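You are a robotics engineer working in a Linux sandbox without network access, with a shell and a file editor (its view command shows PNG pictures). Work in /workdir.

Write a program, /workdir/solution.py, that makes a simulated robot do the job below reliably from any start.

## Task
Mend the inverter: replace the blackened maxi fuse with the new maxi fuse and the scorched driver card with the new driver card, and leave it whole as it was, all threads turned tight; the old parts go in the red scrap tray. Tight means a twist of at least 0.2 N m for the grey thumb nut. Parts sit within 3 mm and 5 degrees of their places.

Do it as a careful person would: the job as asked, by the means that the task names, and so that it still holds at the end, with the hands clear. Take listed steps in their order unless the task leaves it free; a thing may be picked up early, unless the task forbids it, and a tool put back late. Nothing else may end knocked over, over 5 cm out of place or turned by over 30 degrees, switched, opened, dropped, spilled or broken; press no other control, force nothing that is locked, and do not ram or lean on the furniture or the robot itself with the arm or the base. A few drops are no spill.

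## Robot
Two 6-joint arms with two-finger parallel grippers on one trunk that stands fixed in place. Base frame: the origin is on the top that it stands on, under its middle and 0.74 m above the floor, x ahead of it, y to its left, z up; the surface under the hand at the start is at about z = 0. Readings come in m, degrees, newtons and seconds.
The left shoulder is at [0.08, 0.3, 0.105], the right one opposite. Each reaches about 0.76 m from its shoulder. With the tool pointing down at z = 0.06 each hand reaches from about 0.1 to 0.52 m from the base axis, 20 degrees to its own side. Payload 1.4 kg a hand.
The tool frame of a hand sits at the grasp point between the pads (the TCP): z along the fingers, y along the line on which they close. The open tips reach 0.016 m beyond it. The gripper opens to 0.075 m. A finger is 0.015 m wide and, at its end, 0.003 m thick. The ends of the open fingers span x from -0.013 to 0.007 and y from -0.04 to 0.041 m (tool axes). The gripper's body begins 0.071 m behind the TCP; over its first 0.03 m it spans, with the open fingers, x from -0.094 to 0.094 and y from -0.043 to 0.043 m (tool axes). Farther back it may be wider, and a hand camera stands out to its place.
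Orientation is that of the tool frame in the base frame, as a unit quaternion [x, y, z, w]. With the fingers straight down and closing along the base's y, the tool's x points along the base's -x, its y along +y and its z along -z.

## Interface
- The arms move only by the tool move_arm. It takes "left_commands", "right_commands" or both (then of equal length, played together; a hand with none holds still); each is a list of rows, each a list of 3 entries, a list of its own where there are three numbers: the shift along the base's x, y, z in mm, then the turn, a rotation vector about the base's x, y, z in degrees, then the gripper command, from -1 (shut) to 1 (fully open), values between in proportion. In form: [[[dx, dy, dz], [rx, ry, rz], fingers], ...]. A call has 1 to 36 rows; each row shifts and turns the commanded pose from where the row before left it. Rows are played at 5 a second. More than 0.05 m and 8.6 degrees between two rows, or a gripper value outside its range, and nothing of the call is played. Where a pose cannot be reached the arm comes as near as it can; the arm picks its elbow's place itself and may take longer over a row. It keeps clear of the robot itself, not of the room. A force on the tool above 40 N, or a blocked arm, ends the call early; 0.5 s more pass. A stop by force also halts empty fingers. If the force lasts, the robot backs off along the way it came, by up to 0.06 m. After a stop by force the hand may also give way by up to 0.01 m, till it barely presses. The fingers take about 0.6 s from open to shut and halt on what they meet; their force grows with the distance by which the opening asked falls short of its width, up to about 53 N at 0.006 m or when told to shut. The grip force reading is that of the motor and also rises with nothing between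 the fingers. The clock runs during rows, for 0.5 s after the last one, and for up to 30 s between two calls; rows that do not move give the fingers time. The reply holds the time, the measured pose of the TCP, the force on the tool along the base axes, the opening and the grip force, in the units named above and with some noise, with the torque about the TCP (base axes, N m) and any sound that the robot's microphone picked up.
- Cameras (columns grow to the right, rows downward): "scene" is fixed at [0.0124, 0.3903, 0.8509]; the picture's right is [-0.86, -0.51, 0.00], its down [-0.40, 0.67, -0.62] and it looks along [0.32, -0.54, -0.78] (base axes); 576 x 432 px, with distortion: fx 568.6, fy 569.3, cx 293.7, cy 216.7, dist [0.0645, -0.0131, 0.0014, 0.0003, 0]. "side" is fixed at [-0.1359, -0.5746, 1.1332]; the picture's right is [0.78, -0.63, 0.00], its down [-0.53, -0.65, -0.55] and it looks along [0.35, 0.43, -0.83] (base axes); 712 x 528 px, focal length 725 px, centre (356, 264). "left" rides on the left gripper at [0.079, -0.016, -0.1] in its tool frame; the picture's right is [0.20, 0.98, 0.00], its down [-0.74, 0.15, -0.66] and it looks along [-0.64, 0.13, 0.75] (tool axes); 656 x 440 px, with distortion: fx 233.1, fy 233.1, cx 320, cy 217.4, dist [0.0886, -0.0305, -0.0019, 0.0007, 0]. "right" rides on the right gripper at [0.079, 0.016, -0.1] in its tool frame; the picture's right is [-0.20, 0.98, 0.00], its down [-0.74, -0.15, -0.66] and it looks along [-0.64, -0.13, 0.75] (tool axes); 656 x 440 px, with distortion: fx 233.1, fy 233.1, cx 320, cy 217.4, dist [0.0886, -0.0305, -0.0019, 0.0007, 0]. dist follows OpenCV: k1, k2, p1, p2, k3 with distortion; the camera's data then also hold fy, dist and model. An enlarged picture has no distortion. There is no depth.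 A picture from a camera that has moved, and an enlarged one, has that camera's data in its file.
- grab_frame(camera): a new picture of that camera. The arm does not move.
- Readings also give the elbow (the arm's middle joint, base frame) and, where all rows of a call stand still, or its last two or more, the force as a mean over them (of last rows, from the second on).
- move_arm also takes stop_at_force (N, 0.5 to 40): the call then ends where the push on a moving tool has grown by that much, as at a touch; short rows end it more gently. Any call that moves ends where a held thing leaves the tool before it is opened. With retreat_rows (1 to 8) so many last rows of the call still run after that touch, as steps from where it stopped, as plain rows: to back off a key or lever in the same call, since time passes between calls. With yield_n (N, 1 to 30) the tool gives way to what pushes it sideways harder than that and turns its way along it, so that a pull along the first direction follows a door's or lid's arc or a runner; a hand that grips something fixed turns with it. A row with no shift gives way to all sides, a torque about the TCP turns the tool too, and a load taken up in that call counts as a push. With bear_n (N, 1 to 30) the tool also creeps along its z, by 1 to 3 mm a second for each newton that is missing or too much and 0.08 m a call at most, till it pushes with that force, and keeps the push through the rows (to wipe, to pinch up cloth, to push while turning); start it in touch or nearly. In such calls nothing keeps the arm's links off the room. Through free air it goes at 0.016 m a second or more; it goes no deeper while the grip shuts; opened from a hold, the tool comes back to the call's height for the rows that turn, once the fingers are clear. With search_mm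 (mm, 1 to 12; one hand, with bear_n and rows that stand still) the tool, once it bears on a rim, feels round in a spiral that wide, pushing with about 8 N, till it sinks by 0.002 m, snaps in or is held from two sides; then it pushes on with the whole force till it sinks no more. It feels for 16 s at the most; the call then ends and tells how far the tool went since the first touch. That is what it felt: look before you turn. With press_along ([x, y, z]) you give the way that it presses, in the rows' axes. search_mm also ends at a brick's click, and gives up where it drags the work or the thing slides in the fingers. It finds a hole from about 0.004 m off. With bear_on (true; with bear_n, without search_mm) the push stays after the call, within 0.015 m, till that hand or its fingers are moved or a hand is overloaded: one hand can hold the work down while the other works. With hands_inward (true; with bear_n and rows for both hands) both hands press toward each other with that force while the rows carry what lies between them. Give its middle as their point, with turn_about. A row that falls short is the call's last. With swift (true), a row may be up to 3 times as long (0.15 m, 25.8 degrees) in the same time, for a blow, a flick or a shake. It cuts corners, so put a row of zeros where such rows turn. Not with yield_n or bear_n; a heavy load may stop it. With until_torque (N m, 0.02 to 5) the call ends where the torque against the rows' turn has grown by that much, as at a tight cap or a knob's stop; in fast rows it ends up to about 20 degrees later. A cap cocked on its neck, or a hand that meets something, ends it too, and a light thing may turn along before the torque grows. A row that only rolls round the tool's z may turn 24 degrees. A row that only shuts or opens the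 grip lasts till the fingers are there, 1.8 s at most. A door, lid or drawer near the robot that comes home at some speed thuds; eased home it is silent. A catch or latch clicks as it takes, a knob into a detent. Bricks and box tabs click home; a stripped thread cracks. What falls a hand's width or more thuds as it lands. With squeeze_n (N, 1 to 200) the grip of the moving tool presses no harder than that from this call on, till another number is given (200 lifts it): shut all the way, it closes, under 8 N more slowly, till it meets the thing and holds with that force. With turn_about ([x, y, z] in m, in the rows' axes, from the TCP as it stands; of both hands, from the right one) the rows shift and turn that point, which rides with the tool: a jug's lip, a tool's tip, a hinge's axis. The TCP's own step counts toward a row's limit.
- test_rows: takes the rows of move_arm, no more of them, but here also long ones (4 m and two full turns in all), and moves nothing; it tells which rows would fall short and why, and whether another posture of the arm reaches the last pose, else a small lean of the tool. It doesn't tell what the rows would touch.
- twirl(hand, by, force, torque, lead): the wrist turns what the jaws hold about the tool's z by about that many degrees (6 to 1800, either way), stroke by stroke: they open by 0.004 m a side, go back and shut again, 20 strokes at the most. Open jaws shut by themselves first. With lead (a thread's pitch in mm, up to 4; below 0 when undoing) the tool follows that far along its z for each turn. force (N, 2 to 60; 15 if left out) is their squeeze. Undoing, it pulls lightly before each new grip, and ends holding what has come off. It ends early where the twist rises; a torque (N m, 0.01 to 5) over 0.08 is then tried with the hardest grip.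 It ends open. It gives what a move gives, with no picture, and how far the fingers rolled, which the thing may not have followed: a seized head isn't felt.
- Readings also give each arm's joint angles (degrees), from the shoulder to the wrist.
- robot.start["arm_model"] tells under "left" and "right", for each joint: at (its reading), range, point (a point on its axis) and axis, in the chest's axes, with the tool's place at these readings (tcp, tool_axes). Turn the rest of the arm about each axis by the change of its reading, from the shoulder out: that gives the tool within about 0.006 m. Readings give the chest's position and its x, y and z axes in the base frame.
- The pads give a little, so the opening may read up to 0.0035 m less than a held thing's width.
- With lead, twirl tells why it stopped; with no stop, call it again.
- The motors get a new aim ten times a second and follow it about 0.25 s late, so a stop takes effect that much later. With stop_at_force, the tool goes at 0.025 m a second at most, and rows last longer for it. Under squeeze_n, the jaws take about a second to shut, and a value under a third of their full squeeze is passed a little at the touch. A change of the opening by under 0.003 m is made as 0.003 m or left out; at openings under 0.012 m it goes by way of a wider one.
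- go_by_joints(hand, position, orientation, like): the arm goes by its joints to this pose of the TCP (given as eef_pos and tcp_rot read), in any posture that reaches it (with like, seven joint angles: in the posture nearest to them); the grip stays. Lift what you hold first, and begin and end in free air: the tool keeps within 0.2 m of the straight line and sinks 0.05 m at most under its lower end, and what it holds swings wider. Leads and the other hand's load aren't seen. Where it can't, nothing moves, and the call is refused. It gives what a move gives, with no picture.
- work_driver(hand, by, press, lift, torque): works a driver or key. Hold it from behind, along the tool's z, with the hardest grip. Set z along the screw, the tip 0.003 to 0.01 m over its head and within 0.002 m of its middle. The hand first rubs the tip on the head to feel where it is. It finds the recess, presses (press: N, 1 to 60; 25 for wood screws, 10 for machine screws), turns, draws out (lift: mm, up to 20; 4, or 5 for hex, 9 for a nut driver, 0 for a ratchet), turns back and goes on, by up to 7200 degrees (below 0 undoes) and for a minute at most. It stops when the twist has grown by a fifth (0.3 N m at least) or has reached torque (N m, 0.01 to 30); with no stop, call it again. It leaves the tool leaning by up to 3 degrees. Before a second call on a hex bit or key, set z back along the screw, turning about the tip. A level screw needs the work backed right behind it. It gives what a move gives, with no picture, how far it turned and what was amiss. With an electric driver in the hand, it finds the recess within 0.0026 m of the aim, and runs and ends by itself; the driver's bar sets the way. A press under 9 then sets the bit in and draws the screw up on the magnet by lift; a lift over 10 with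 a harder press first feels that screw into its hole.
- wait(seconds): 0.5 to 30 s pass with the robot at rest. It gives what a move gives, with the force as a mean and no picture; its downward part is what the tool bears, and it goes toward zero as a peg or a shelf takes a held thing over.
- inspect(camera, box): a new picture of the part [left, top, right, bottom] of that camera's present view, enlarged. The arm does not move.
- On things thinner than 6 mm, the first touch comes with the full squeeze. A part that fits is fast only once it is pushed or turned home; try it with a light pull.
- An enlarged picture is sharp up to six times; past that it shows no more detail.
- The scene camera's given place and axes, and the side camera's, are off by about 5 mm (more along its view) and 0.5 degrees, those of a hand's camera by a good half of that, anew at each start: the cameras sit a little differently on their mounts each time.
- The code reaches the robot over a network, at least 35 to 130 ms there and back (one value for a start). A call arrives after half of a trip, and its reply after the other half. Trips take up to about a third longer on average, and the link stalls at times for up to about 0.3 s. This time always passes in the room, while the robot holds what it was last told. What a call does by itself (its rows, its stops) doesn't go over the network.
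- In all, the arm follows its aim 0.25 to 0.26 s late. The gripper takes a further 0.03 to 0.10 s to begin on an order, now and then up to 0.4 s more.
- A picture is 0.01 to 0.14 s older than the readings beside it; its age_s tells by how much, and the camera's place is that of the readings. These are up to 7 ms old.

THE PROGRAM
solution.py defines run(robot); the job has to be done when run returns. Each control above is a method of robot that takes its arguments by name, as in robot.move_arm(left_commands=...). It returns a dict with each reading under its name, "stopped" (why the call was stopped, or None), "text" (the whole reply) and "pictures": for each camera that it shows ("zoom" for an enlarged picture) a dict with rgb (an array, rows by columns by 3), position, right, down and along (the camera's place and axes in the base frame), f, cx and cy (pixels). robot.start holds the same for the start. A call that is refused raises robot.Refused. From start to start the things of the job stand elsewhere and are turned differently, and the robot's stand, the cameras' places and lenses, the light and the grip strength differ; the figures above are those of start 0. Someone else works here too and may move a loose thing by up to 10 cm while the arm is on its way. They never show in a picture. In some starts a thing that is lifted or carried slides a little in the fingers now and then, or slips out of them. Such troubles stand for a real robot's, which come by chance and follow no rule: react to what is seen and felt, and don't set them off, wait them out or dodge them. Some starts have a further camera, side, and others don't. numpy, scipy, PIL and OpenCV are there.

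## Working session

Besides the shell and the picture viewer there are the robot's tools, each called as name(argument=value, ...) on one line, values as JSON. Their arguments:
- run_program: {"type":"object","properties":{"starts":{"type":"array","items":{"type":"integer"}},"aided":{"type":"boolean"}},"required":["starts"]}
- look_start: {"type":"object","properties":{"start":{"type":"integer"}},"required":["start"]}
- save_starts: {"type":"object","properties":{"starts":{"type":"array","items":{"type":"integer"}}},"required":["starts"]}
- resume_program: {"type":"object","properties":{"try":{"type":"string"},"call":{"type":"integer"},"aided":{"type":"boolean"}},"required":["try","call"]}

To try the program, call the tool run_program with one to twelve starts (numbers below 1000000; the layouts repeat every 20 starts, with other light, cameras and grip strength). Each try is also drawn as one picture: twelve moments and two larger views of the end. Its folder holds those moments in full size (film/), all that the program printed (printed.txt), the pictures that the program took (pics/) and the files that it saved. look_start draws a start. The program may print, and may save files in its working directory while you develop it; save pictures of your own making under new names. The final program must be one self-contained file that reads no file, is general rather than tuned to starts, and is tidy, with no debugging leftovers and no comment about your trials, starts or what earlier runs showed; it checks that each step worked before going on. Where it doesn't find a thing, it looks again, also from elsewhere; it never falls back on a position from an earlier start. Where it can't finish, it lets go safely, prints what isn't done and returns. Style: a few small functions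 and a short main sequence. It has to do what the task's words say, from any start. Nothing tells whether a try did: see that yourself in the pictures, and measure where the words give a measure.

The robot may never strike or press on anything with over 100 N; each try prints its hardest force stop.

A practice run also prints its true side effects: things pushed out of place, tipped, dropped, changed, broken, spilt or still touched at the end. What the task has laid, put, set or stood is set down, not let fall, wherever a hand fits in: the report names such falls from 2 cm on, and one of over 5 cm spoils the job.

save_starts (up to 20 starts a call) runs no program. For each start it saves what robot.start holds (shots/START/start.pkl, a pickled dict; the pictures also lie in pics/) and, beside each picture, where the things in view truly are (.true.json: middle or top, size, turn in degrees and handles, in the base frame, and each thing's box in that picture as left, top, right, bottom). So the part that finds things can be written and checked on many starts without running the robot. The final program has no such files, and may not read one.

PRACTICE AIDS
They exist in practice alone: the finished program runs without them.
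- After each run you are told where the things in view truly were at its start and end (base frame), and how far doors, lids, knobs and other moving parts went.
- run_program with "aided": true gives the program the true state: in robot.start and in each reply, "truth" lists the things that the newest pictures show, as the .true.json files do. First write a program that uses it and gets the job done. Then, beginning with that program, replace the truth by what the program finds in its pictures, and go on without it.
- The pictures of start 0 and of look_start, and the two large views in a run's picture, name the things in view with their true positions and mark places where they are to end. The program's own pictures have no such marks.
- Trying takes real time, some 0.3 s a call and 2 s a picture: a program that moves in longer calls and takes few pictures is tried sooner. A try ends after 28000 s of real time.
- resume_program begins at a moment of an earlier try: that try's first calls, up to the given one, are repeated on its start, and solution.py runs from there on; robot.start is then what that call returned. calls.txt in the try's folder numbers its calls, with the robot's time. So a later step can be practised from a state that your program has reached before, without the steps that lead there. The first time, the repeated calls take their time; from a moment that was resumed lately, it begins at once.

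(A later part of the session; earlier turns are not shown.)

```bash
cd /workdir && cat dev/core.py
```

```text
import contextlib
import functools
import itertools

import cv2
import numpy as np
from scipy.optimize import least_squares
from scipy.spatial import ConvexHull
from scipy.spatial.transform import Rotation

# ---------------------------------------------------------------- geometry (mm, degrees)

X, Y, Z = np.eye(3)


def turn(vector):
    return cv2.Rodrigues(np.radians(np.array(vector, float)))[0]


def angles(rotation):
    return np.degrees(Rotation.from_matrix(rotation).as_rotvec())


def pose(place=(0, 0, 0), rotation=np.eye(3)):
    result = np.eye(4)
    result[:3, :3], result[:3, 3] = rotation, place
    return result


def twist(six):
    return pose(six[:3], turn(six[3:]))


def untwist(frame):
    return np.r_[frame[:3, 3], angles(frame[:3, :3])]


def inv(frame):
    return pose(-frame[:3, :3].T @ frame[:3, 3], frame[:3, :3].T)


def apply(frame, points):
    return np.asarray(points, float) @ frame[:3, :3].T + frame[:3, 3]


def shifted(frame, by):
    return pose(frame[:3, 3] + by, frame[:3, :3])


def tool(place, yaw=0, pitch=0):
    """Fingers down with the camera behind them, leaned forward by pitch, then headed along yaw."""
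    return pose(place, turn(Z * yaw) @ turn(Y * (180 - pitch)))


def heading(vector):
    return np.degrees(np.arctan2(vector[1], vector[0]))


def wrap(angle, period=360):
    return (angle + period / 2) % period - period / 2


norm = np.linalg.norm

# ---------------------------------------------------------------- the arm's kinematics

LOW = np.array([-148, -88, 2, -88, 2, -118.])
HIGH = np.array([173, 118, 175, 88, 178, 118.])
UPPER_ARM, FOREARM, WRIST, TOOL = 264., np.array([245., 0, 60]), 74., np.array([44, 0, 166.4])
DEAD_BAND = np.outer([-1, 1], [.38, .8, .65, .52, .6, .6])
PLAY = np.array([.17, .04, .03, .06, .1, .14])
STIFFNESS = np.radians([80, 80, 80, 10, 10, 10])
SAFE = 138
APEX = np.array([7., 0, 13])


def forward(side, q):
    """Tool pose in the frame of the arm's foot; side is 1 for the right arm and -1 for the left."""
    rotation = turn(Z * side * q[0])
    place = rotation @ (20 * X)
    for pitch, link in ((q[1], UPPER_ARM * Z), (q[2] - 90, FOREARM), (q[3], WRIST * X)):
        rotation = rotation @ turn(Y * pitch)
        place = place + rotation @ link
    rotation = rotation @ turn(Z * side * (90 - q[4])) @ turn(X * side * q[5]) @ turn(Y * 90)
    return pose(place + rotation @ TOOL, rotation)


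def inverse(side, frame):
    """Joint angles for a tool pose; beyond the arm's length the elbow is put outside its range."""
    wrist = apply(frame, -TOOL)
    yaw = heading(wrist)
    local = turn(-Z * yaw) @ frame[:3, :3]
    pitch = np.degrees(np.arctan2(-local[2, 2], local[0, 2]))
    bend = np.degrees(np.arcsin(np.clip(local[1, 2], -1, 1)))
    joint = np.array([norm(wrist[:2]) - 20, 0, wrist[2]]) - turn(Y * pitch) @ (WRIST * X)
    cosine = (UPPER_ARM ** 2 + joint @ joint - FOREARM @ FOREARM) / (2 * UPPER_ARM * norm(joint))
    shoulder = np.degrees(np.arctan2(joint[0], joint[2]) - np.arccos(np.clip(cosine, -1, 1)))
    fore = joint - turn(Y * shoulder) @ (UPPER_ARM * Z)
    slope = np.degrees(np.arctan2(FOREARM[2], FOREARM[0]) - np.arctan2(fore[2], fore[0]))
    rest = (turn(Y * pitch) @ turn(Z * bend)).T @ local
    elbow = slope - shoulder + 90 - 1000 * max(0, abs(cosine) - 1)
    return np.array([side * yaw, shoulder, elbow, wrap(pitch - slope), 90 - side * bend, side * heading(rest[1:, 1])])


def margin(q):
    return min((q - LOW).min(), (HIGH - q).min())

# ---------------------------------------------------------------- pictures


class Picture:
    def __init__(self, data):
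        self.rgb = data['rgb'].astype(np.float32)
        self.size = np.array(self.rgb.shape[1::-1])
        self.focal = np.array([data['f'], data.get('fy', data['f'])])
        self.centre = np.array([data['cx'], data['cy']])
        self.dist = np.array(data.get('dist', np.zeros(5)), float)
        axes = Rotation.from_matrix(np.array([data['right'], data['down'], data['along']]).T)
        self.frame = pose(1000 * np.array(data['position']), axes.as_matrix())

    def pixels(self, local):
        depth = np.maximum(local[..., 2], 1e-3)
        x, y = np.clip(local[..., 0] / depth, -3, 3), np.clip(local[..., 1] / depth, -3, 3)
        k1, k2, p1, p2 = self.dist[:4]
        r = np.minimum(x * x + y * y, 3)
        k = 1 + k1 * r + k2 * r * r
        return np.stack([x * k + 2 * p1 * x * y + p2 * (r + 2 * x * x),
                         y * k + 2 * p2 * x * y + p1 * (r + 2 * y * y)], -1) * self.focal + self.centre

    def project(self, points):
        return self.pixels(apply(inv(self.frame), points))

    def inside(self, pixels, border=3):
        return ((pixels > border) & (pixels < self.size - 1 - border)).all(-1)

    def rays(self, pixels):
        flat = (np.reshape(pixels, (-1, 1, 2)).astype(float) - self.centre) / self.focal
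        flat = cv2.undistortPoints(flat, np.eye(3), self.dist)[:, 0]
        return np.c_[flat, np.ones(len(flat))]

    def on_level(self, pixels, height):
        rays = self.rays(pixels) @ self.frame[:3, :3].T
        return self.frame[:3, 3] + rays * ((height - self.frame[2, 3]) / rays[:, 2])[:, None]


def sample(image, pixels):
    pixels = pixels.astype(np.float32)
    return cv2.remap(image, pixels[..., 0], pixels[..., 1], cv2.INTER_LINEAR)


def blur(image, sigma):
    return cv2.GaussianBlur(image, (0, 0), sigma)

# ---------------------------------------------------------------- fitting wire models to pictures


def line(start, end, step=2., trim=0.):
    """Points along a line, each with the line's direction."""
    start, end = np.array(start, float), np.array(end, float)
    length = norm(end - start)
    count = max(1, int((length - 2 * trim) / step))
    along = trim + (np.arange(count) + .5) * (length - 2 * trim) / count
    return np.c_[start + along[:, None] * (end - start) / length, np.tile((end - start) / length, (count, 1))]


def rectangle(x0, x1, y0, y1, z, step=2., trim=0.):
    corners = [(x0, y0, z), (x1, y0, z), (x1, y1, z), (x0, y1, z)]
    return np.vstack([line(corners[k - 1], corners[k], step, trim) for k in range(4)])


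def circle(centre, radius, count=24):
    angle = np.arange(count) * 2 * np.pi / count
    return np.c_[centre + radius * np.c_[np.cos(angle), np.sin(angle), 0 * angle],
                 -np.sin(angle), np.cos(angle), 0 * angle]


def outline(picture, view, wires):
    """Where the wires fall in the picture, their normals there, and which are in view."""
    local = apply(view, wires[:, :3])
    pixels = picture.pixels(local)
    along = picture.pixels(local + .3 * wires[:, 3:6] @ view[:3, :3].T) - pixels
    along /= norm(along, axis=1, keepdims=True) + 1e-9
    seen = picture.inside(pixels) & (local[:, 2] > 20) & (norm(local[:, :2], axis=1) < 1.7 * local[:, 2])
    return pixels, along[:, ::-1] * [-1, 1], seen


def peaks(profile, offsets, least):
    """Offset of each row's best peak, nearer ones preferred, and whether it is strong enough."""
    rows = np.arange(len(profile))
    best = np.argmax(profile * (1 - .4 * abs(offsets) / offsets[-1]), 1)
    inner = np.clip(best, 2, len(offsets) - 3)
    before, peak, after = profile[rows, inner - 2], profile[rows, inner], profile[rows, inner + 2]
    fine = np.clip((before - after) / np.minimum(before - 2 * peak + after, -1e-6), -2, 2)
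    return offsets[inner] + fine * (offsets[1] - offsets[0]), (best == inner) & (peak > least) & (before * after > 0)


def fit(picture, start, spread, match, reaches, noise=.5, change=np.zeros(6)):
    """Refine a model's pose in the camera frame. spread is the covariance of a twist in the model's axes.

    match(view, reach) gives model points, the pixels that they were found at, and the normals there.
    Returns the twist, its covariance and the number of points that agree.
    """
    prior = np.linalg.inv(spread)
    for reach in reaches:
        points, found, normals = match(start @ twist(change), reach)
        scale = max(reach / 5, noise)
        for _ in range(4):
            view = start @ twist(change)
            local = apply(view, points)
            pixels = picture.pixels(local)
            miss = ((pixels - found) * normals).sum(1)
            pull = ((picture.pixels(local + .01 * view[:3, :3].T[:, None]) - pixels) * normals).sum(2).T / .01
            slopes = np.c_[pull @ turn(change[3:]).T, np.radians(np.cross(points, pull))]
            weights = 1 / (scale * (1 + (miss / scale) ** 2)) ** 2
            information = slopes.T @ (slopes * weights[:, None]) + prior
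            change = change - np.linalg.solve(information, slopes.T @ (weights * miss) + prior @ change)
    return change, np.linalg.inv(information), int((abs(miss) < 1.5 * scale).sum())


BOARD_LINES = np.vstack(
    [rectangle(*sides, 8, 4, 6) for sides in ((-110, 210, -380, 380), (-80, 56, 142, 348), (86, 190, 167, 323),
                                             (-20, 84, -287, -143), (-79, -45, -273, -137))]
    + [circle((118, y, 8), 15) for y in (-84, -28, 28, 84)])


def painted_lines(picture):
    """How much each pixel looks like a light line on the blue board."""
    smooth = blur(picture.rgb, .6)
    width = 2 * int(picture.focal[0] / 75) + 1
    ground = cv2.morphologyEx(smooth, cv2.MORPH_OPEN, np.ones((width, width), np.uint8))
    red, green, blue = ground.transpose(2, 0, 1) + 1
    board = (red < .93 * green) & (red > .5 * green) & (blue > .98 * green) & (blue < 1.35 * green) & (green > 45)
    return (smooth[..., 0] - red + 1) / (green + 20) * cv2.dilate(board.astype(np.uint8), None)


def match_board(picture, lines, origin):
    wires = BOARD_LINES.copy()
    wires[:, :3], wires[:, 3:] = apply(origin, wires[:, :3]), wires[:, 3:] @ origin[:3, :3].T
    border = (abs(BOARD_LINES[:, 0] - 50) == 160) | (abs(BOARD_LINES[:, 1]) == 380)

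    def match(view, reach):
        pixels, normals, seen = outline(picture, view, wires)
        aside = picture.pixels(apply(view, wires[:, :3] + np.cross(wires[:, 3:], origin[:3, 2]))) - pixels
        if reach < 4:
            seen &= abs((aside * normals).sum(1)) > np.where(border, .75, .35)
        offsets = np.arange(-reach, reach + .1, .5)
        offset, strong = peaks(sample(lines, pixels[:, None] + normals[:, None] * offsets[:, None]), offsets, .07)
        return wires[seen & strong, :3], (pixels + normals * offset[:, None])[seen & strong], normals[seen & strong]
    return match


def likely_turns(picture, lines, span):
    """Turns of the camera that lay the board's lines best on those in the picture."""
    nearness = np.exp(-cv2.distanceTransform((lines < .12).astype(np.uint8), cv2.DIST_L2, 3) ** 2 / 18)
    view = inv(picture.frame)
    local = apply(view, BOARD_LINES[outline(picture, view, BOARD_LINES)[2], :3][::3])
    steps = np.arange(-span, span + .1)
    turns = Rotation.from_rotvec(np.stack(np.meshgrid(steps, steps, steps[::2]), -1).reshape(-1, 3), degrees=True)
    score = sample(nearness, picture.pixels(local @ turns.as_matrix())).sum(1)
    return [pose(rotation=turns[k].as_matrix()) for k in np.argsort(-score)[:6]]


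def plan_view(picture, image, xs, ys, height):
    """An image of a picture's size, laid flat on a level; its rows run along x and its columns along y."""
    return sample(image, picture.project(np.stack(np.broadcast_arrays(xs[:, None], ys, height), -1)))


def find_board(picture):
    """The board's level pose as a fixed camera has it, and the number of points that agree."""
    lines, xs, ys = painted_lines(picture), np.arange(-100, 900, 4), np.arange(-800, 900, 4)
    seen = blur(np.minimum(plan_view(picture, lines, xs, ys, 8), .2), 1)
    seen, found = seen - blur(seen, 4), []
    for yaw in range(-45, 46):
        cells = np.round(BOARD_LINES[:, :3] @ turn(Z * yaw).T / 4).astype(int)[:, :2]
        low = cells.min(0)
        pattern = np.zeros(cells.max(0) - low + 1, np.float32)
        pattern[tuple((cells - low).T)] = 1
        _, score, _, (column, row) = cv2.minMaxLoc(cv2.matchTemplate(seen, pattern, cv2.TM_CCORR))
        found.append((score, yaw, xs[row] - 4 * low[0], ys[column] - 4 * low[1]))
    _, yaw, x, y = max(found)
    board = pose((x, y, 0), turn(Z * yaw))
    change, _, count = fit(picture, inv(picture.frame) @ board, np.diag(np.square([10, 10, 6, .6, .6, 2])),
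                           match_board(picture, lines, np.eye(4)), (6, 4, 3, 2))
    board = board @ twist(change)
    return pose(board[:3, 3] * (X + Y), turn(Z * heading(board[:3, 0]))), count


def tinted(picture, hues, least):
    """Mask of the pixels whose hue lies in a range and whose saturation is above least."""
    hue, saturation, value = cv2.cvtColor(blur(picture.rgb, .7), cv2.COLOR_RGB2HSV).transpose(2, 0, 1)
    return ((hue - hues[0]) % 360 < hues[1] - hues[0]) & (saturation > least) & (value > 30)


def patches(picture, mask, height):
    """The patches of a mask, each as the points of its rim on a level, the largest first."""
    rims = cv2.findContours(mask.astype(np.uint8), cv2.RETR_EXTERNAL, cv2.CHAIN_APPROX_NONE)[0]
    rims = [picture.on_level(rim, height)[:, :2].astype(np.float32) for rim in rims
            if len(rim) > 12 and (picture.rays(rim) @ picture.frame[2, :3]).max() < -.2]
    return sorted(rims, key=cv2.contourArea, reverse=True)

# ---------------------------------------------------------------- keeping clear


class Solid:
    """The convex hull of some points."""

    def __init__(self, points):
        self.points, self.hull = points, ConvexHull(points)
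        planes = np.unique(self.hull.equations.round(4), axis=0)
        self.normals, self.offsets = planes[:, :3].T, planes[:, 3]

    def distance(self, points):
        return (points @ self.normals + self.offsets).max(-1)

    def hides(self, points, eye):
        slopes = (eye - points) @ self.normals + 1e-9
        crossings = -(points @ self.normals + self.offsets + .05) / slopes
        return np.where(slopes < 0, crossings, 0).max(1) < np.where(slopes > 0, crossings, 1).min(1)

    def wires(self, step):
        """Points along the edges, each with the edge's direction and the normals of the faces beside it."""
        faces, normals, wires = self.hull.simplices, self.hull.equations[:, :3], []
        for one, others in enumerate(self.hull.neighbors):
            for other in others[(others > one) & (normals[others] @ normals[one] < .999)]:
                points = line(*self.points[np.intersect1d(faces[one], faces[other])], step)
                wires.append(np.c_[points, np.tile(np.r_[normals[one], normals[other]], (len(points), 1))])
        return np.vstack(wires)


def block(x, y, top, bottom, radius=0., bevel=0.):
    """Points on an upright block with half sides x and y, its corners rounded and its rims bevelled."""
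    return np.array([(a * (x - radius + (radius - inset) * np.cos(angle)), b * (y - radius + (radius - inset) * np.sin(angle)), z)
                     for z, inset in {(top, bevel), (top - bevel, 0), (bottom + bevel, 0), (bottom, bevel)}
                     for a in (-1, 1) for b in (-1, 1) for angle in np.linspace(0, np.pi / 2, 4 if radius else 1)])
< truncated lines 335-419 >
...ors[:6])
        return self.placed @ twist(errors[6:12]) @ arm @ twist(errors[12:18] + errors[18:])

    def joints(self, frame):
        """Motor angles for a true pose, before the gears' play."""
        arm = inv(self.placed @ twist(self.errors[6:12])) @ frame @ inv(twist(self.errors[12:18] + self.errors[18:]))
        return inverse(self.side, arm) - self.errors[:6]

    @property
    def base(self):
        return self.placed @ inv(self.foot)

    @property
    def place(self):
        return self.true()[:3, 3]

    # ---- moving

    def commands(self, path):
        """Commands that draw the joints along a path, each leading by the joint's play and dead band."""
        lead, slack, last, result = self.command - self.q, self.slack, self.q - self.slack, []
        for q in path:
            lead = np.clip(lead + 15 * (q - last), *self.band)
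            slack = np.clip(slack + 3 * (q - last), -PLAY, PLAY)
            result.append(q + slack + lead)
            last = q
        return result

    def play(self, commands, rest=2, first=0, **options):
        """Send joint commands as rows of the tool's pose; returns why the arm stopped early, if it did."""
        still = [[0, 0, 0], [0, 0, 0], self.grip]
        rows, before, scale = [still] * first, forward(self.side, self.command), 3 if options.get('swift') else 1
        for self.command in np.clip(np.reshape(commands, (-1, 6)), LOW + .5, HIGH - .5):
            after = forward(self.side, self.command)
            shift, rotation = after[:3, 3] - before[:3, 3], angles(after[:3, :3] @ before[:3, :3].T)
            parts = int(max(norm(shift) / 48, norm(rotation) / 8.4) / scale) + 1
            rows += [[(shift / parts).tolist(), (rotation / parts).tolist(), self.grip]] * parts
            before = after
        rows += [still] * rest
        for begin in range(0, len(rows), 36):
            self.read(self.robot.move_arm(**{self.name + '_commands': rows[begin:begin + 36]}, **options))
            stopped = self.reply['stopped'] or 'out of reach' in self.reply['text']
            if stopped:
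                self.relax()
                return stopped

    def relax(self):
        """Make the arm's command the pose that it has."""
        self.command, reading = self.q, self.foot @ forward(self.side, self.q)
        try:
            self.read(self.robot.go_by_joints(hand=self.name, position=(reading[:3, 3] / 1000).tolist(),
                                              orientation=Rotation.from_matrix(reading[:3, :3]).as_quat().tolist()))
        except self.robot.Refused:
            pass

    def levers(self, q):
        """How far the tool goes for a degree of each joint."""
        links = [self.true(q + unit)[:3, 3] - self.true(q - unit)[:3, 3] for unit in np.eye(6)]
        return np.array(links) / 2 / (1 - PLAY)[:, None]

    def strain(self, q, force):
        """How far the command has to lie beyond the joint angles q for the tool to push with a force."""
        return np.degrees(self.levers(q)) @ force / 1000 / STIFFNESS

    def follow(self, path, force=None, **options):
        """Follow a path of joint angles, bearing on something with a force if one is given."""
        strains = [0 if force is None else self.strain(q, force) for q in path]
        if self.play([command + strain for command, strain in zip(self.commands(path), strains)], **options):
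            self.barred += self.aim
            raise Failed(f'the {self.name} arm was stopped on its way')

    def push(self, force, path=(), **options):
        """Follow a path, and then press with a force."""
        links = path[-1] if len(path) else self.q - self.slack
        strain = self.strain(links, force)
        *commands, last = self.commands([*path, links + np.clip(strain, -.1, .1)])
        return self.play(commands + [last + strain], **options)

    def let_up(self):
        """Stop pressing."""
        self.play(self.q + self.band.mean(0), rest=1)

    def bearing(self, place):
        return heading(place - self.placed[:3, 3])

    def eased(self, frame):
        """A tool pose leaned outward as little as the wrist's range asks for."""
        across = turn(Z * self.bearing(frame[:3, 3])) @ Y
        for _ in range(12):
            q = self.joints(frame)
            excess = 8 if q[2] < LOW[2] else min(q[3] - HIGH[3] + 3.5, 16) / 2
            if excess < .1:
                break
            frame = pose(frame[:3, 3], turn(-across * excess) @ frame[:3, :3])
        return frame

    def room(self, frame):
        return margin(self.joints(frame))

    def shape(self, frame, width):
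        """Points on the hand and on the wrist's motor, which stands out from it."""
        wrist = apply(frame, -TOOL)
        across = turn(Z * self.bearing(wrist)) @ Y
        out = np.cross(frame[:3, 2], across) / norm(np.cross(frame[:3, 2], across))
        motor = np.array([(x, y, z) for x in (-25, 10, 45) for y in (-35, 0, 35) for z in (60, 100)])
        return np.vstack([apply(frame, np.vstack(hand_shape(width))), wrist + motor @ [np.cross(out, across), across, out]])

    def solids(self, frame, width):
        return [Solid(apply(frame, points)) for points in hand_shape(width)]

    def fingers(self, frame, width=None):
        return [apply(frame, finger(width or self.width, side, (16, 8, -8, -30, -45))) for side in (-1, 1)]

    def links(self, q):
        """The arm's column and upper arm, in the frame of its foot."""
        shoulder = pose(rotation=turn(Z * self.side * q[0])) @ pose(20 * X, turn(Y * q[1]))
        return Rod(np.array([-105 * Z, 10 * Z]), 45), Rod(apply(shoulder, [0 * Z, UPPER_ARM * Z]), 57)

    def clearance(self, frame, width, obstacles):
        """The gap between the hand at a pose and the obstacles or the robot itself, which keeps its distance unasked."""
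        q, points, other = self.joints(frame), self.shape(frame, width), self.other
        read = apply(forward(self.side, q), np.vstack(hand_shape(75)))
        trunk = [Rod(apply(self.base, [-40 * Z, 25 * Z]), 60), Rod(apply(self.base, [0 * Z, 75 * Z]), 46),
                 Rod(apply(self.base, [(0, 0, 90), (-170, 0, 600)]), 28)]
        return min(*(link.distance(read).min() for link in self.links(q)),
                   *(link.distance(apply(inv(other.foot) @ self.foot, read)).min() for link in other.links(other.q)),
                   *(obstacle.distance(points).min() for obstacle in trunk + obstacles))

    def best(self, options, obstacles, enough=8.):
        """Of options (cost, opening, poses, ...), the one in reach with the most clearance for its cost, and its merit."""
        def price(option):
            return option[0] + 8 * sum(norm(untwist(inv(frame) @ option[2][0])) < 15 for frame in self.barred)

        merit, chosen = -np.inf, None
        for option in sorted(options, key=price):
            cost, width, frames = price(option), *option[1:3]
            if enough - cost > merit and min(map(self.room, frames)) > 3:
                gap = min(self.clearance(frame, width, obstacles) for frame in frames)
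                if gap > 0 and min(gap, enough) - cost > merit:
                    merit, chosen = min(gap, enough) - cost, option
        return chosen, merit

    def choose(self, options, obstacles, enough=8.):
        chosen, _ = self.best(options, obstacles, enough)
        if chosen is None:
            raise Failed(f'the {self.name} hand has no room')
        self.aim = [chosen[2][0]]
        return chosen[1:]

    def swing(self, frame, step=7.):
        """Travel through free air, joint by joint but without sinking on the way."""
        frame, start, height = self.eased(frame), self.q - self.slack, self.place[2]
        goal = np.clip(self.joints(frame), LOW + 2, HIGH - 2)
        count = int(max(abs(goal - start)[:5].max(), abs(goal - start)[5] / 2, norm(frame[:3, 3] - self.place) / 5) / step) + 1
        path = []
        for part in np.arange(1, count + 1) / count:
            between = self.true(start + part * (goal - start))
            between[2, 3] = max(between[2, 3], height + part * (frame[2, 3] - height))
            path.append(self.joints(self.eased(between)))
        self.follow(path[:-1] + [goal], swift=True)

    def glide(self, frame, step=10., **options):
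        """Move in a straight line, by about step mm a row."""
        start = self.true()
        shift, rotation = frame[:3, 3] - start[:3, 3], angles(frame[:3, :3] @ start[:3, :3].T)
        count = int(max(norm(shift), 2 * norm(rotation)) / step) + 1
        frames = [pose(start[:3, 3] + part * shift, turn(part * rotation) @ start[:3, :3])
                  for part in np.arange(1, count + 1) / count]
        self.follow([self.joints(self.eased(frame)) for frame in frames], **options)

    def rise(self, height, step=15.):
        if self.place[2] < height - 5:
            self.glide(shifted(self.true(), Z * (height - self.place[2])), step, rest=0)

    def travel(self, frame, height=SAFE):
        """Go up, over and down to a pose."""
        self.rise(height)
        self.swing(shifted(frame, Z * max(0, height - frame[2, 3])))
        if frame[2, 3] < height:
            self.glide(frame, 15)

    def settle(self, frame, within=.6, square=.7):
        """Come to rest at a pose in free air, learning on the way how far each joint trails its command."""
        frame = self.eased(frame)
        for _ in range(7):
            before, links, miss = self.q, self.q - self.slack, frame[:3, 3] - self.place
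            if norm(angles(frame[:3, :3] @ self.true()[:3, :3].T)) > square:
                change = self.joints(frame) - links
            elif norm(miss) > within:
                levers = self.levers(self.q)[:3]
                change = np.r_[np.linalg.solve(levers.T, miss), 0, 0, 0]
                change[:3] *= abs(change[:3]) * norm(levers, axis=1) > .25
            else:
                return True
            self.follow([links + change])
            lag = self.command - self.q + .1 * np.sign(change) * (abs(self.q - before) < .02)
            self.band = np.clip(np.where([change < -.02, change > .02], lag, self.band), DEAD_BAND - 1.2, DEAD_BAND + 1.2)
        return False

    def opening(self, width):
        """Set the opening that the next rows ask for."""
        self.grip = float(np.clip(width / 37.5 - 1, -1, 1))

    def jaws(self, width):
        self.opening(width)
        self.play([], rest=1)

    # ---- seeing

    def picture(self, box=None):
        reply = self.robot.grab_frame(camera=self.name) if box is None else self.robot.inspect(camera=self.name, box=box)
        picture = Picture(next(iter(reply['pictures'].values())))
        picture.frame = self.true() @ self.mount
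        return picture

    def zoom(self, point, radius):
        """An enlarged picture of what lies within radius of a point."""
        self.lens.frame = self.true() @ self.mount
        half = np.clip(radius * self.lens.focal[0] / apply(inv(self.lens.frame), point)[2], 36, 215)
        half = half * self.lens.size / self.lens.size[1]
        middle = np.clip(self.lens.project(point), half, self.lens.size - half)
        return self.picture([int(value) for value in np.r_[middle - half, middle + half]])

    def learn(self, change, covariance, slopes):
        """Take in a tool twist that a picture gave."""
        spread = slopes @ self.doubt @ slopes.T
        gain = self.doubt @ slopes.T @ np.linalg.inv(spread)
        wanted = self.true() @ twist(change)
        for _ in range(3):
            self.errors = self.errors + gain @ untwist(inv(self.true()) @ wanted)
        self.doubt = self.doubt - gain @ (spread - covariance) @ gain.T
        self.bring_load()

    def slopes(self):
        back = inv(self.true())
        return np.stack([untwist(back @ self.true(errors=self.errors + .01 * unit)) for unit in np.eye(24)], 1) / .01

    def locate(self):
        """Find the hand's true pose from the board's lines; whether enough of them are in view."""
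        picture, slopes = self.picture(), self.slopes()
        lines, spread = painted_lines(picture), slopes @ self.doubt @ slopes.T
        starts = [np.eye(4)] + (likely_turns(picture, lines, 8) if spread[3:, 3:].trace() > 2 else [])
        fits = []
        for start in starts:
            frame = picture.frame @ start @ inv(self.mount)
            change, covariance, count = fit(picture, inv(self.mount), spread, match_board(picture, lines, inv(frame)),
                                            (8, 5, 3, 2))
            fits.append((count, frame @ inv(twist(change)), covariance))
        self.count, frame, covariance = max(fits, key=lambda entry: entry[0])
        self.surprise = untwist(inv(self.true()) @ frame)
        if self.count > 80:
            self.learn(self.surprise, covariance, slopes)
        return self.count > 80

    def fingertips(self):
        """Rays from the camera to the two fingertips."""
        picture = self.picture([232, 140, 408, 258])
        bright, found = blur(picture.rgb, .8).max(2), []
        for side in (-1, 1):
            x, y = picture.pixels(apply(inv(self.mount), [5, side * (self.width / 2 + 1), 16])).astype(int)
            left, top = max(x - 45, 0), max(y - 45, 0)
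            patch = bright[top:y + 45, left:x + 45]
            dark = patch < .6 * np.percentile(patch, 4) + .4 * min(np.percentile(patch[:15], 20), 2.5 * np.percentile(patch, 4))
            dark = cv2.morphologyEx(dark.astype(np.uint8), cv2.MORPH_OPEN, cv2.getStructuringElement(cv2.MORPH_ELLIPSE, (5, 5)))
            _, labels, stats, _ = cv2.connectedComponentsWithStats(dark)
            rows, columns = np.nonzero(labels == 1 + stats[1:, 4].argmax())
            widths = np.bincount(rows)
            share = np.clip(150 - np.cumsum(widths) + widths, 0, widths) / np.maximum(widths, 1)
            found.append([np.average(columns, weights=share[rows]) + left, np.average(rows, weights=share[rows]) + top])
        return picture.rays(np.array(found))[:, :2]

    def calibrate(self):
        """Find where the camera sits on the hand, from its view of the fingertips over the bare board."""
        views = []
        for width in (75, 50, 25):
            self.jaws(width)
            views.append((self.width, self.fingertips()))

        def mount(five):
            return pose(self.mount[:3, 3] + five[:3], turn([five[3], 0, five[4]]) @ self.mount[:3, :3])

        def misses(five):
            tips = np.array([apply(inv(mount(five)), APEX + np.outer([-1, 1], Y) * (width / 2 + 1.57)) for width, _ in views])
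            return np.r_[140 * (tips[..., :2] / tips[..., 2:] - [rays for _, rays in views]).ravel(), .03 * five[3:]]

        result = least_squares(misses, np.zeros(5))
        self.cal = np.r_[result.x, abs(result.fun).max()]
        if abs(result.fun).max() > .4:
            return False
        self.mount = mount(result.x)
        return True
```

```bash
cd /workdir && sed -n 333,422p dev/core.py
```

```text
                     for z, inset in {(top, bevel), (top - bevel, 0), (bottom + bevel, 0), (bottom, bevel)}
                     for a in (-1, 1) for b in (-1, 1) for angle in np.linspace(0, np.pi / 2, 4 if radius else 1)])


def box(middle, half, top):
    return Solid(block(*half, top, -100) + (*middle[:2], 0))


class Rod:
    def __init__(self, ends, radius):
        self.start, self.axis, self.radius = ends[0], ends[1] - ends[0], radius

    def distance(self, points):
        along = np.clip((points - self.start) @ self.axis / (self.axis @ self.axis), 0, 1)
        return norm(points - self.start - along[:, None] * self.axis, axis=1) - self.radius


def finger(width, side, levels):
    """Points on a finger at some levels along the tool's z."""
    points = []
    for z in levels:
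        back, thick = np.interp(-z, [-16, 30, 45, 49], [4, 51, 74, 95]), np.interp(-z, [-16, 8, 55], [3, 6, 21])
        points += [(x, side * (width / 2 + y), z) for x in np.linspace(-back, 7, 2 + int(back / 12)) for y in (0, thick)]
    return np.array(points)


@functools.lru_cache
def hand_shape(width):
    """Points on each finger, the body, the camera, its stalk and the motor, in the tool's frame."""
    def grid(*axes):
        return np.array(list(itertools.product(*axes)), float)

    return [*(finger(width, side, np.r_[16:-50:-8.125, -63]) for side in (-1, 1)),
            grid((-94, -69, -44, -18, 7), (-43, -22, 0, 22, 43), (-66, -88)), grid((66, 98), (-30, 0, 30), (-126, -94)),
            grid(range(-10, 70, 12), (-5, 5), (-120, -112)), grid((-90, -44, -14), (-30, 0, 30), range(-112, -240, -28))]

# ---------------------------------------------------------------- a hand


class Failed(Exception):
    """A step that did not work."""


class Hand:
    """One arm, moved by true poses in the inverter's frame.

    The motors' readings are mapped to true poses by a Kalman filter that each picture of the board updates. Its
    state is the joints' offsets, a twist at the foot, a twist at the tool, and a local twist that fades with travel.
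    """
    SPREAD = np.r_[[2.5] * 6, 10, 10, 5, 1, 1, 1.5, 3, 3, 4, .5, .5, .5, 1.2, 1.2, 1.2, .25, .25, .25]

    def __init__(self, robot, name):
        self.robot, self.name, self.side = robot, name, 1 if name == 'right' else -1
        self.foot = pose((60, -300 * self.side, 105))
        self.placed, self.other, self.load, self.held = self.foot, None, None, None
        self.errors, self.doubt = np.zeros(24), np.diag(self.SPREAD ** 2)
        self.band, self.slack, self.grip, self.q = DEAD_BAND, np.zeros(6), 1., None
        self.aim, self.barred = [], []
        self.read(robot.start)
        self.command = self.q
        self.lens = Picture(robot.start['pictures'][name])
        self.mount = inv(self.foot @ forward(self.side, self.q)) @ self.lens.frame

    def read(self, reply):
        self.reply = reply
        reading = pose(1000 * np.array(reply[self.name + '_eef_pos']),
                       Rotation.from_quat(reply[self.name + '_tcp_rot']).as_matrix())
        before, self.q = self.q, inverse(self.side, inv(self.foot) @ reading)
        self.width = 1000 * reply[self.name + '_width']
        self.force = np.array(reply[self.name + '_wrist_force'])
        self.torque = np.array(reply[self.name + '_ft_torque'])
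        self.squeeze = reply[self.name + '_finger_force']
        if before is not None:
            self.slack = np.clip(self.slack + self.q - before, -PLAY, PLAY)
            keep = np.r_[np.ones(18), np.full(6, np.exp(-norm(self.q - before) / 120))]
            self.errors = self.errors * keep
            self.band = DEAD_BAND + (self.band - DEAD_BAND) * keep[-1]
            self.doubt = self.doubt * np.outer(keep, keep) + np.diag((1 - keep ** 2) * self.SPREAD ** 2)
        self.bring_load()

    def bring_load(self):
        if self.load:
            self.load.frame = self.true() @ self.held

    def true(self, q=None, errors=None):
        q, errors = self.q if q is None else q, self.errors if errors is None else errors
        arm = forward(self.side, q - np.clip(self.slack + q - self.q, -PLAY, PLAY) + errors[:6])
        return self.placed @ twist(errors[6:12]) @ arm @ twist(errors[12:18] + errors[18:])

    def joints(self, frame):
```

```bash
cd /workdir && cat dev/things.py
```

```text
# ---------------------------------------------------------------- the things


class Thing:
    """A loose thing. Its frame is at the middle of its top, and has the inverter's axes where it belongs.

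    body lists the blocks that have its colour, trim the other blocks, and marks the wires of what is drawn on it.
    It comes to rest with one of its tilts about y, and with its middle at height over the ground.
    """

    def __init__(self, name, colour, seat, height, tilts, step, body, trim=(), marks=()):
        self.name, self.colour, self.seat, self.height, self.tilts = name, colour, pose(seat), height, tilts
        self.body, self.trim = [Solid(points) for points in body], [Solid(points) for points in trim]
        wires = [solid.wires(step) for solid in self.body + self.trim] + [np.c_[mark, 0 * mark] for mark in marks]
        self.wires = np.vstack(wires)
        self.coloured = np.arange(len(self.wires)) < sum(map(len, wires[:len(body)]))
        self.size, self.middle = np.ptp(self.wires[:, :3], axis=0), Z * np.vstack(body)[:, 2].min() / 2
        self.frame = self.seat

    @property
    def place(self):
        return apply(self.frame, self.middle)

    @property
    def seated(self):
        return norm(self.place - apply(self.seat, self.middle)) < 4

    def lowest(self, frame):
        return apply(frame, self.wires[:, :3])[:, 2].min()

    def distance(self, points):
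        return np.min([solid.distance(apply(inv(self.frame), points)) for solid in self.body + self.trim], 0)

    def silhouette(self, picture, view, solids=None):
        shape = np.zeros(picture.rgb.shape[:2], np.float32)
        for solid in self.body if solids is None else solids:
            cv2.fillConvexPoly(shape, cv2.convexHull(np.int32(16 * picture.pixels(apply(view, solid.points)))), 1, shift=4)
        return shape

    def visible(self, eye, screens):
        """Which wires show as edges from a point."""
        points, one, other = self.wires[:, :3], self.wires[:, 6:9], self.wires[:, 9:]
        facing = np.c_[((eye - points) * one).sum(1), ((eye - points) * other).sum(1)] >= 0
        shown = np.where((one * other).sum(1) < .75, facing.any(1), facing[:, 0] != facing[:, 1])
        for solid in (*self.body, *self.trim, *screens):
            shown[shown] = ~solid.hides(points[shown], eye)
        return shown

    def match(self, picture, frame, spread, starts, screens=()):
        """Fit the wires to a picture from several starting poses; returns the best pose and how well it agrees."""
        view, smooth = inv(picture.frame) @ frame, np.log(blur(picture.rgb, 1) + 30)
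        colour = blur(self.colour(picture).astype(np.float32), 1)
        in_the_open = colour * (1 - cv2.dilate(self.silhouette(picture, view, screens), np.ones((15, 15))))

        def edges(view, reach):
            shown = self.visible(inv(view)[:3, 3], screens)
            pixels, normals, seen = outline(picture, view, self.wires[shown])
            offsets, edges.total = np.arange(-reach, reach + .1, .5), seen.sum()
            across = pixels[:, None] + normals[:, None] * offsets[:, None]
            if reach > 10:
                inner = sample(self.silhouette(picture, view), pixels[:, None] + normals[:, None] * [[-2], [2]])
                side = (inner[:, 1] - inner[:, 0]).round() * self.coloured[shown]
                profile = np.gradient(sample(colour, across), axis=1) * side[:, None]
            else:
                profile = 2 * np.minimum(norm(np.gradient(sample(smooth, across), axis=1), axis=2), 1)
            offset, strong = peaks(profile, offsets, .06)
            return self.wires[shown][seen & strong, :3], (pixels + normals * offset[:, None])[seen & strong], normals[seen & strong]

        def attempt(start, reaches):
            change, _, count = fit(picture, view, np.diag(np.square(spread)), edges, reaches, 1, untwist(inv(frame) @ start))
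            shape = self.silhouette(picture, view @ twist(change))
            stray = (in_the_open * (cv2.dilate(shape, np.ones((31, 31))) - cv2.dilate(shape, None))).sum() / (shape.sum() + 1)
            return count / max(edges.total, 20) - .003 * ((change / spread) ** 2).sum(), stray, frame @ twist(change)

        score, stray, found = max((attempt(start, reaches) for start in starts for reaches in ((24, 12, 6, 4, 3), (8, 6, 4, 3))),
                                  key=lambda entry: entry[0] - 2 * entry[1])
        return found, score - min(2 * stray, .25)

    def track(self, picture, frame, spread, fingers=(), tries=10):
        """The pose at which the thing is seen near an expected one, and how well the picture agrees."""
        screens, starts = [Solid(apply(inv(frame), points)) for points in fingers], [frame]
        hidden = self.silhouette(picture, inv(picture.frame) @ frame, screens)
        colour = np.pad(((self.colour(picture) - np.float32(.3)) * (1 - hidden))[::2, ::2], 100)
        for change in np.random.default_rng(0).uniform(-1.5, 1.5, (tries, 6)) * spread:
            away = apply(frame, self.middle) - picture.frame[:3, 3]
            start = shifted(frame @ twist(change * [0, 0, 0, 1, 1, 1]), away * (frame[:3, :3] @ change[:3] @ away) / (away @ away))
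            view = inv(picture.frame) @ start
            shape = blur(self.silhouette(picture, view), 3)[::2, ::2]
            shift = 2 * np.array(cv2.minMaxLoc(cv2.matchTemplate(colour, shape, cv2.TM_CCORR))[3]) - 200
            starts.append(shifted(start, picture.frame[:3, :2] @ (shift * apply(view, self.middle)[2] / picture.focal)))
        return self.match(picture, frame, np.array(spread), starts, screens)

    def laid(self, place, yaw, tilt):
        return pose(place, turn(Z * yaw) @ turn(Y * tilt)) @ pose(-self.middle)

    def lying(self, picture, near):
        """The pose at which the thing rests under the patch of its colour near a place, and how well that agrees."""
        _, labels, stats, centres = cv2.connectedComponentsWithStats(self.colour(picture).astype(np.uint8))
        if len(stats) < 2:
            return self.frame, 0
        area = self.silhouette(picture, inv(picture.frame) @ self.laid(near, 0, self.tilts[0])).sum() + 1
        best = 1 + (abs(np.log(stats[1:, 4] / area)) + norm(centres[1:] - picture.project(near), axis=1) / area ** .5 / 3).argmin()
        patch, middle, found = labels == best, resting(picture, centres[best], self.height), []
        for tilt, first in itertools.product(self.tilts, (0, 180) if self.tilts[0] else (-90,)):
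            frame = min((self.laid(middle, yaw, tilt) for yaw in range(first, first + 180, 6)),
                        key=lambda frame: abs(self.silhouette(picture, inv(picture.frame) @ frame) - patch).sum())
            found.append(self.track(picture, frame, [6, 8, 8, 8, 4, 4] if tilt else [15, 15, 6, 3, 3, 6], tries=3))
        frame, score = max(found, key=lambda entry: entry[1])
        middle = apply(frame, self.middle)
        return shifted(frame, resting(picture, picture.project(middle), self.height) - middle), score


def ground(place):
    """Height of the board or the table under something that lies at a place."""
    return float(np.interp(max(abs(place[0] - 50) - 165, abs(place[1]) - 385), [0, 20], [8, 0]))


def resting(picture, pixel, height):
    """The point at a pixel that lies a height above the ground."""
    return picture.on_level(pixel, ground(picture.on_level(pixel, height + 4)[0]) + height)[0]


def hue(low, high, least):
    return lambda picture: tinted(picture, (low, high), least)


def grey(picture):
    mask = np.ptp(blur(picture.rgb, 1), axis=2) < .18 * blur(picture.rgb, 1).max(2)
    width = 2 * int(picture.focal[0] / 120) + 3
    return cv2.morphologyEx(mask.astype(np.uint8), cv2.MORPH_OPEN, np.ones((width, width), np.uint8))


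def prism(radius, top, bottom):
    return np.vstack([circle((0, 0, z), radius, 20)[:, :3] for z in (top, bottom)])


def maxi_fuse(name, colour):
    return Thing(name, colour, (-23.5, 30, 54), 4.4, [-90], 1, [block(4.48, 14.6, 0, -2), block(4.17, 14.24, -1, -21.45)],
                 [block(.4, 4.13, -21, -33.85) + y * Y for y in (-8.34, 8.34)],
                 [rectangle(-1.45, 1.45, y - 1.27, y + 1.27, .6, .6) for y in (-11.12, 11.12)])


def driver_card(name, colour):
    return Thing(name, colour, (-21.5, -24, 61), 4.2, [-80, 80], 1, [block(6, 25, 0, -9, 1.8, .9), block(.85, 25, -8, -32)],
                 [block(.8, half, -31, -39.8) + y * Y for y, half in ((-13, 5), (7, 11))])


def socket(seat, x, y, slots):
    return Thing('socket', lambda picture: ~tinted(picture, (95, 185), .3), seat, 8, [0], 1, [block(x, y, 0, 17 - seat[2])], [],
                 [rectangle(-half_x, half_x, middle - half_y, middle + half_y, 0, 1) for middle, half_x, half_y in slots])


STUDS = [(x, y) for y in (86, -86) for x in (-51, 51)]
PINS = [(0, -62), (0, 62)]
FUSE, OLD_FUSE = maxi_fuse('new fuse', hue(10, 40, .25)), maxi_fuse('old fuse', hue(-20, 35, .2))
CARD, OLD_CARD = driver_card('new card', hue(95, 165, .33)), driver_card('old card', hue(0, 70, .3))
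COVER = Thing('cover', hue(205, 240, .58), (0, 0, 104), 37, [0], 3, [block(60, 95, -24, -74, 3)], [block(8, 43, 0, -10)],
              [circle((*stud, -24), 3.5, 12) for stud in STUDS])
GUARD = Thing('guard', hue(25, 70, .12), (0, 0, 75), 14, [0], 2, [block(44, 70, -9, -12, 6), block(7, 21, 0, -10, 3)], [],
              [circle((*pin, -9), 2.8, 12) for pin in PINS])
NUTS = [Thing('nut', grey, (*stud, 97), 15.5, [0], 1, [prism(12.6, 0, -10)], [prism(6.5, -9, -17)]) for stud in STUDS]
TRAY = Thing('tray', hue(-15, 12, .5), (0, 0, -99), 12.5, [0], 3, [block(65, 45, 0, -25, 12)])
SOCKETS = {FUSE: socket((-23.5, 30, 32.7), 8.15, 18.5, [(y, .75, 4.4) for y in (-8.3, 8.3)]),
           CARD: socket((-21.5, -24, 29), 4.5, 24, [(-13, 1.1, 5.35), (7, 1.1, 11.3)])}
THINGS = [FUSE, CARD, OLD_FUSE, OLD_CARD, COVER, GUARD, TRAY, *NUTS]
```

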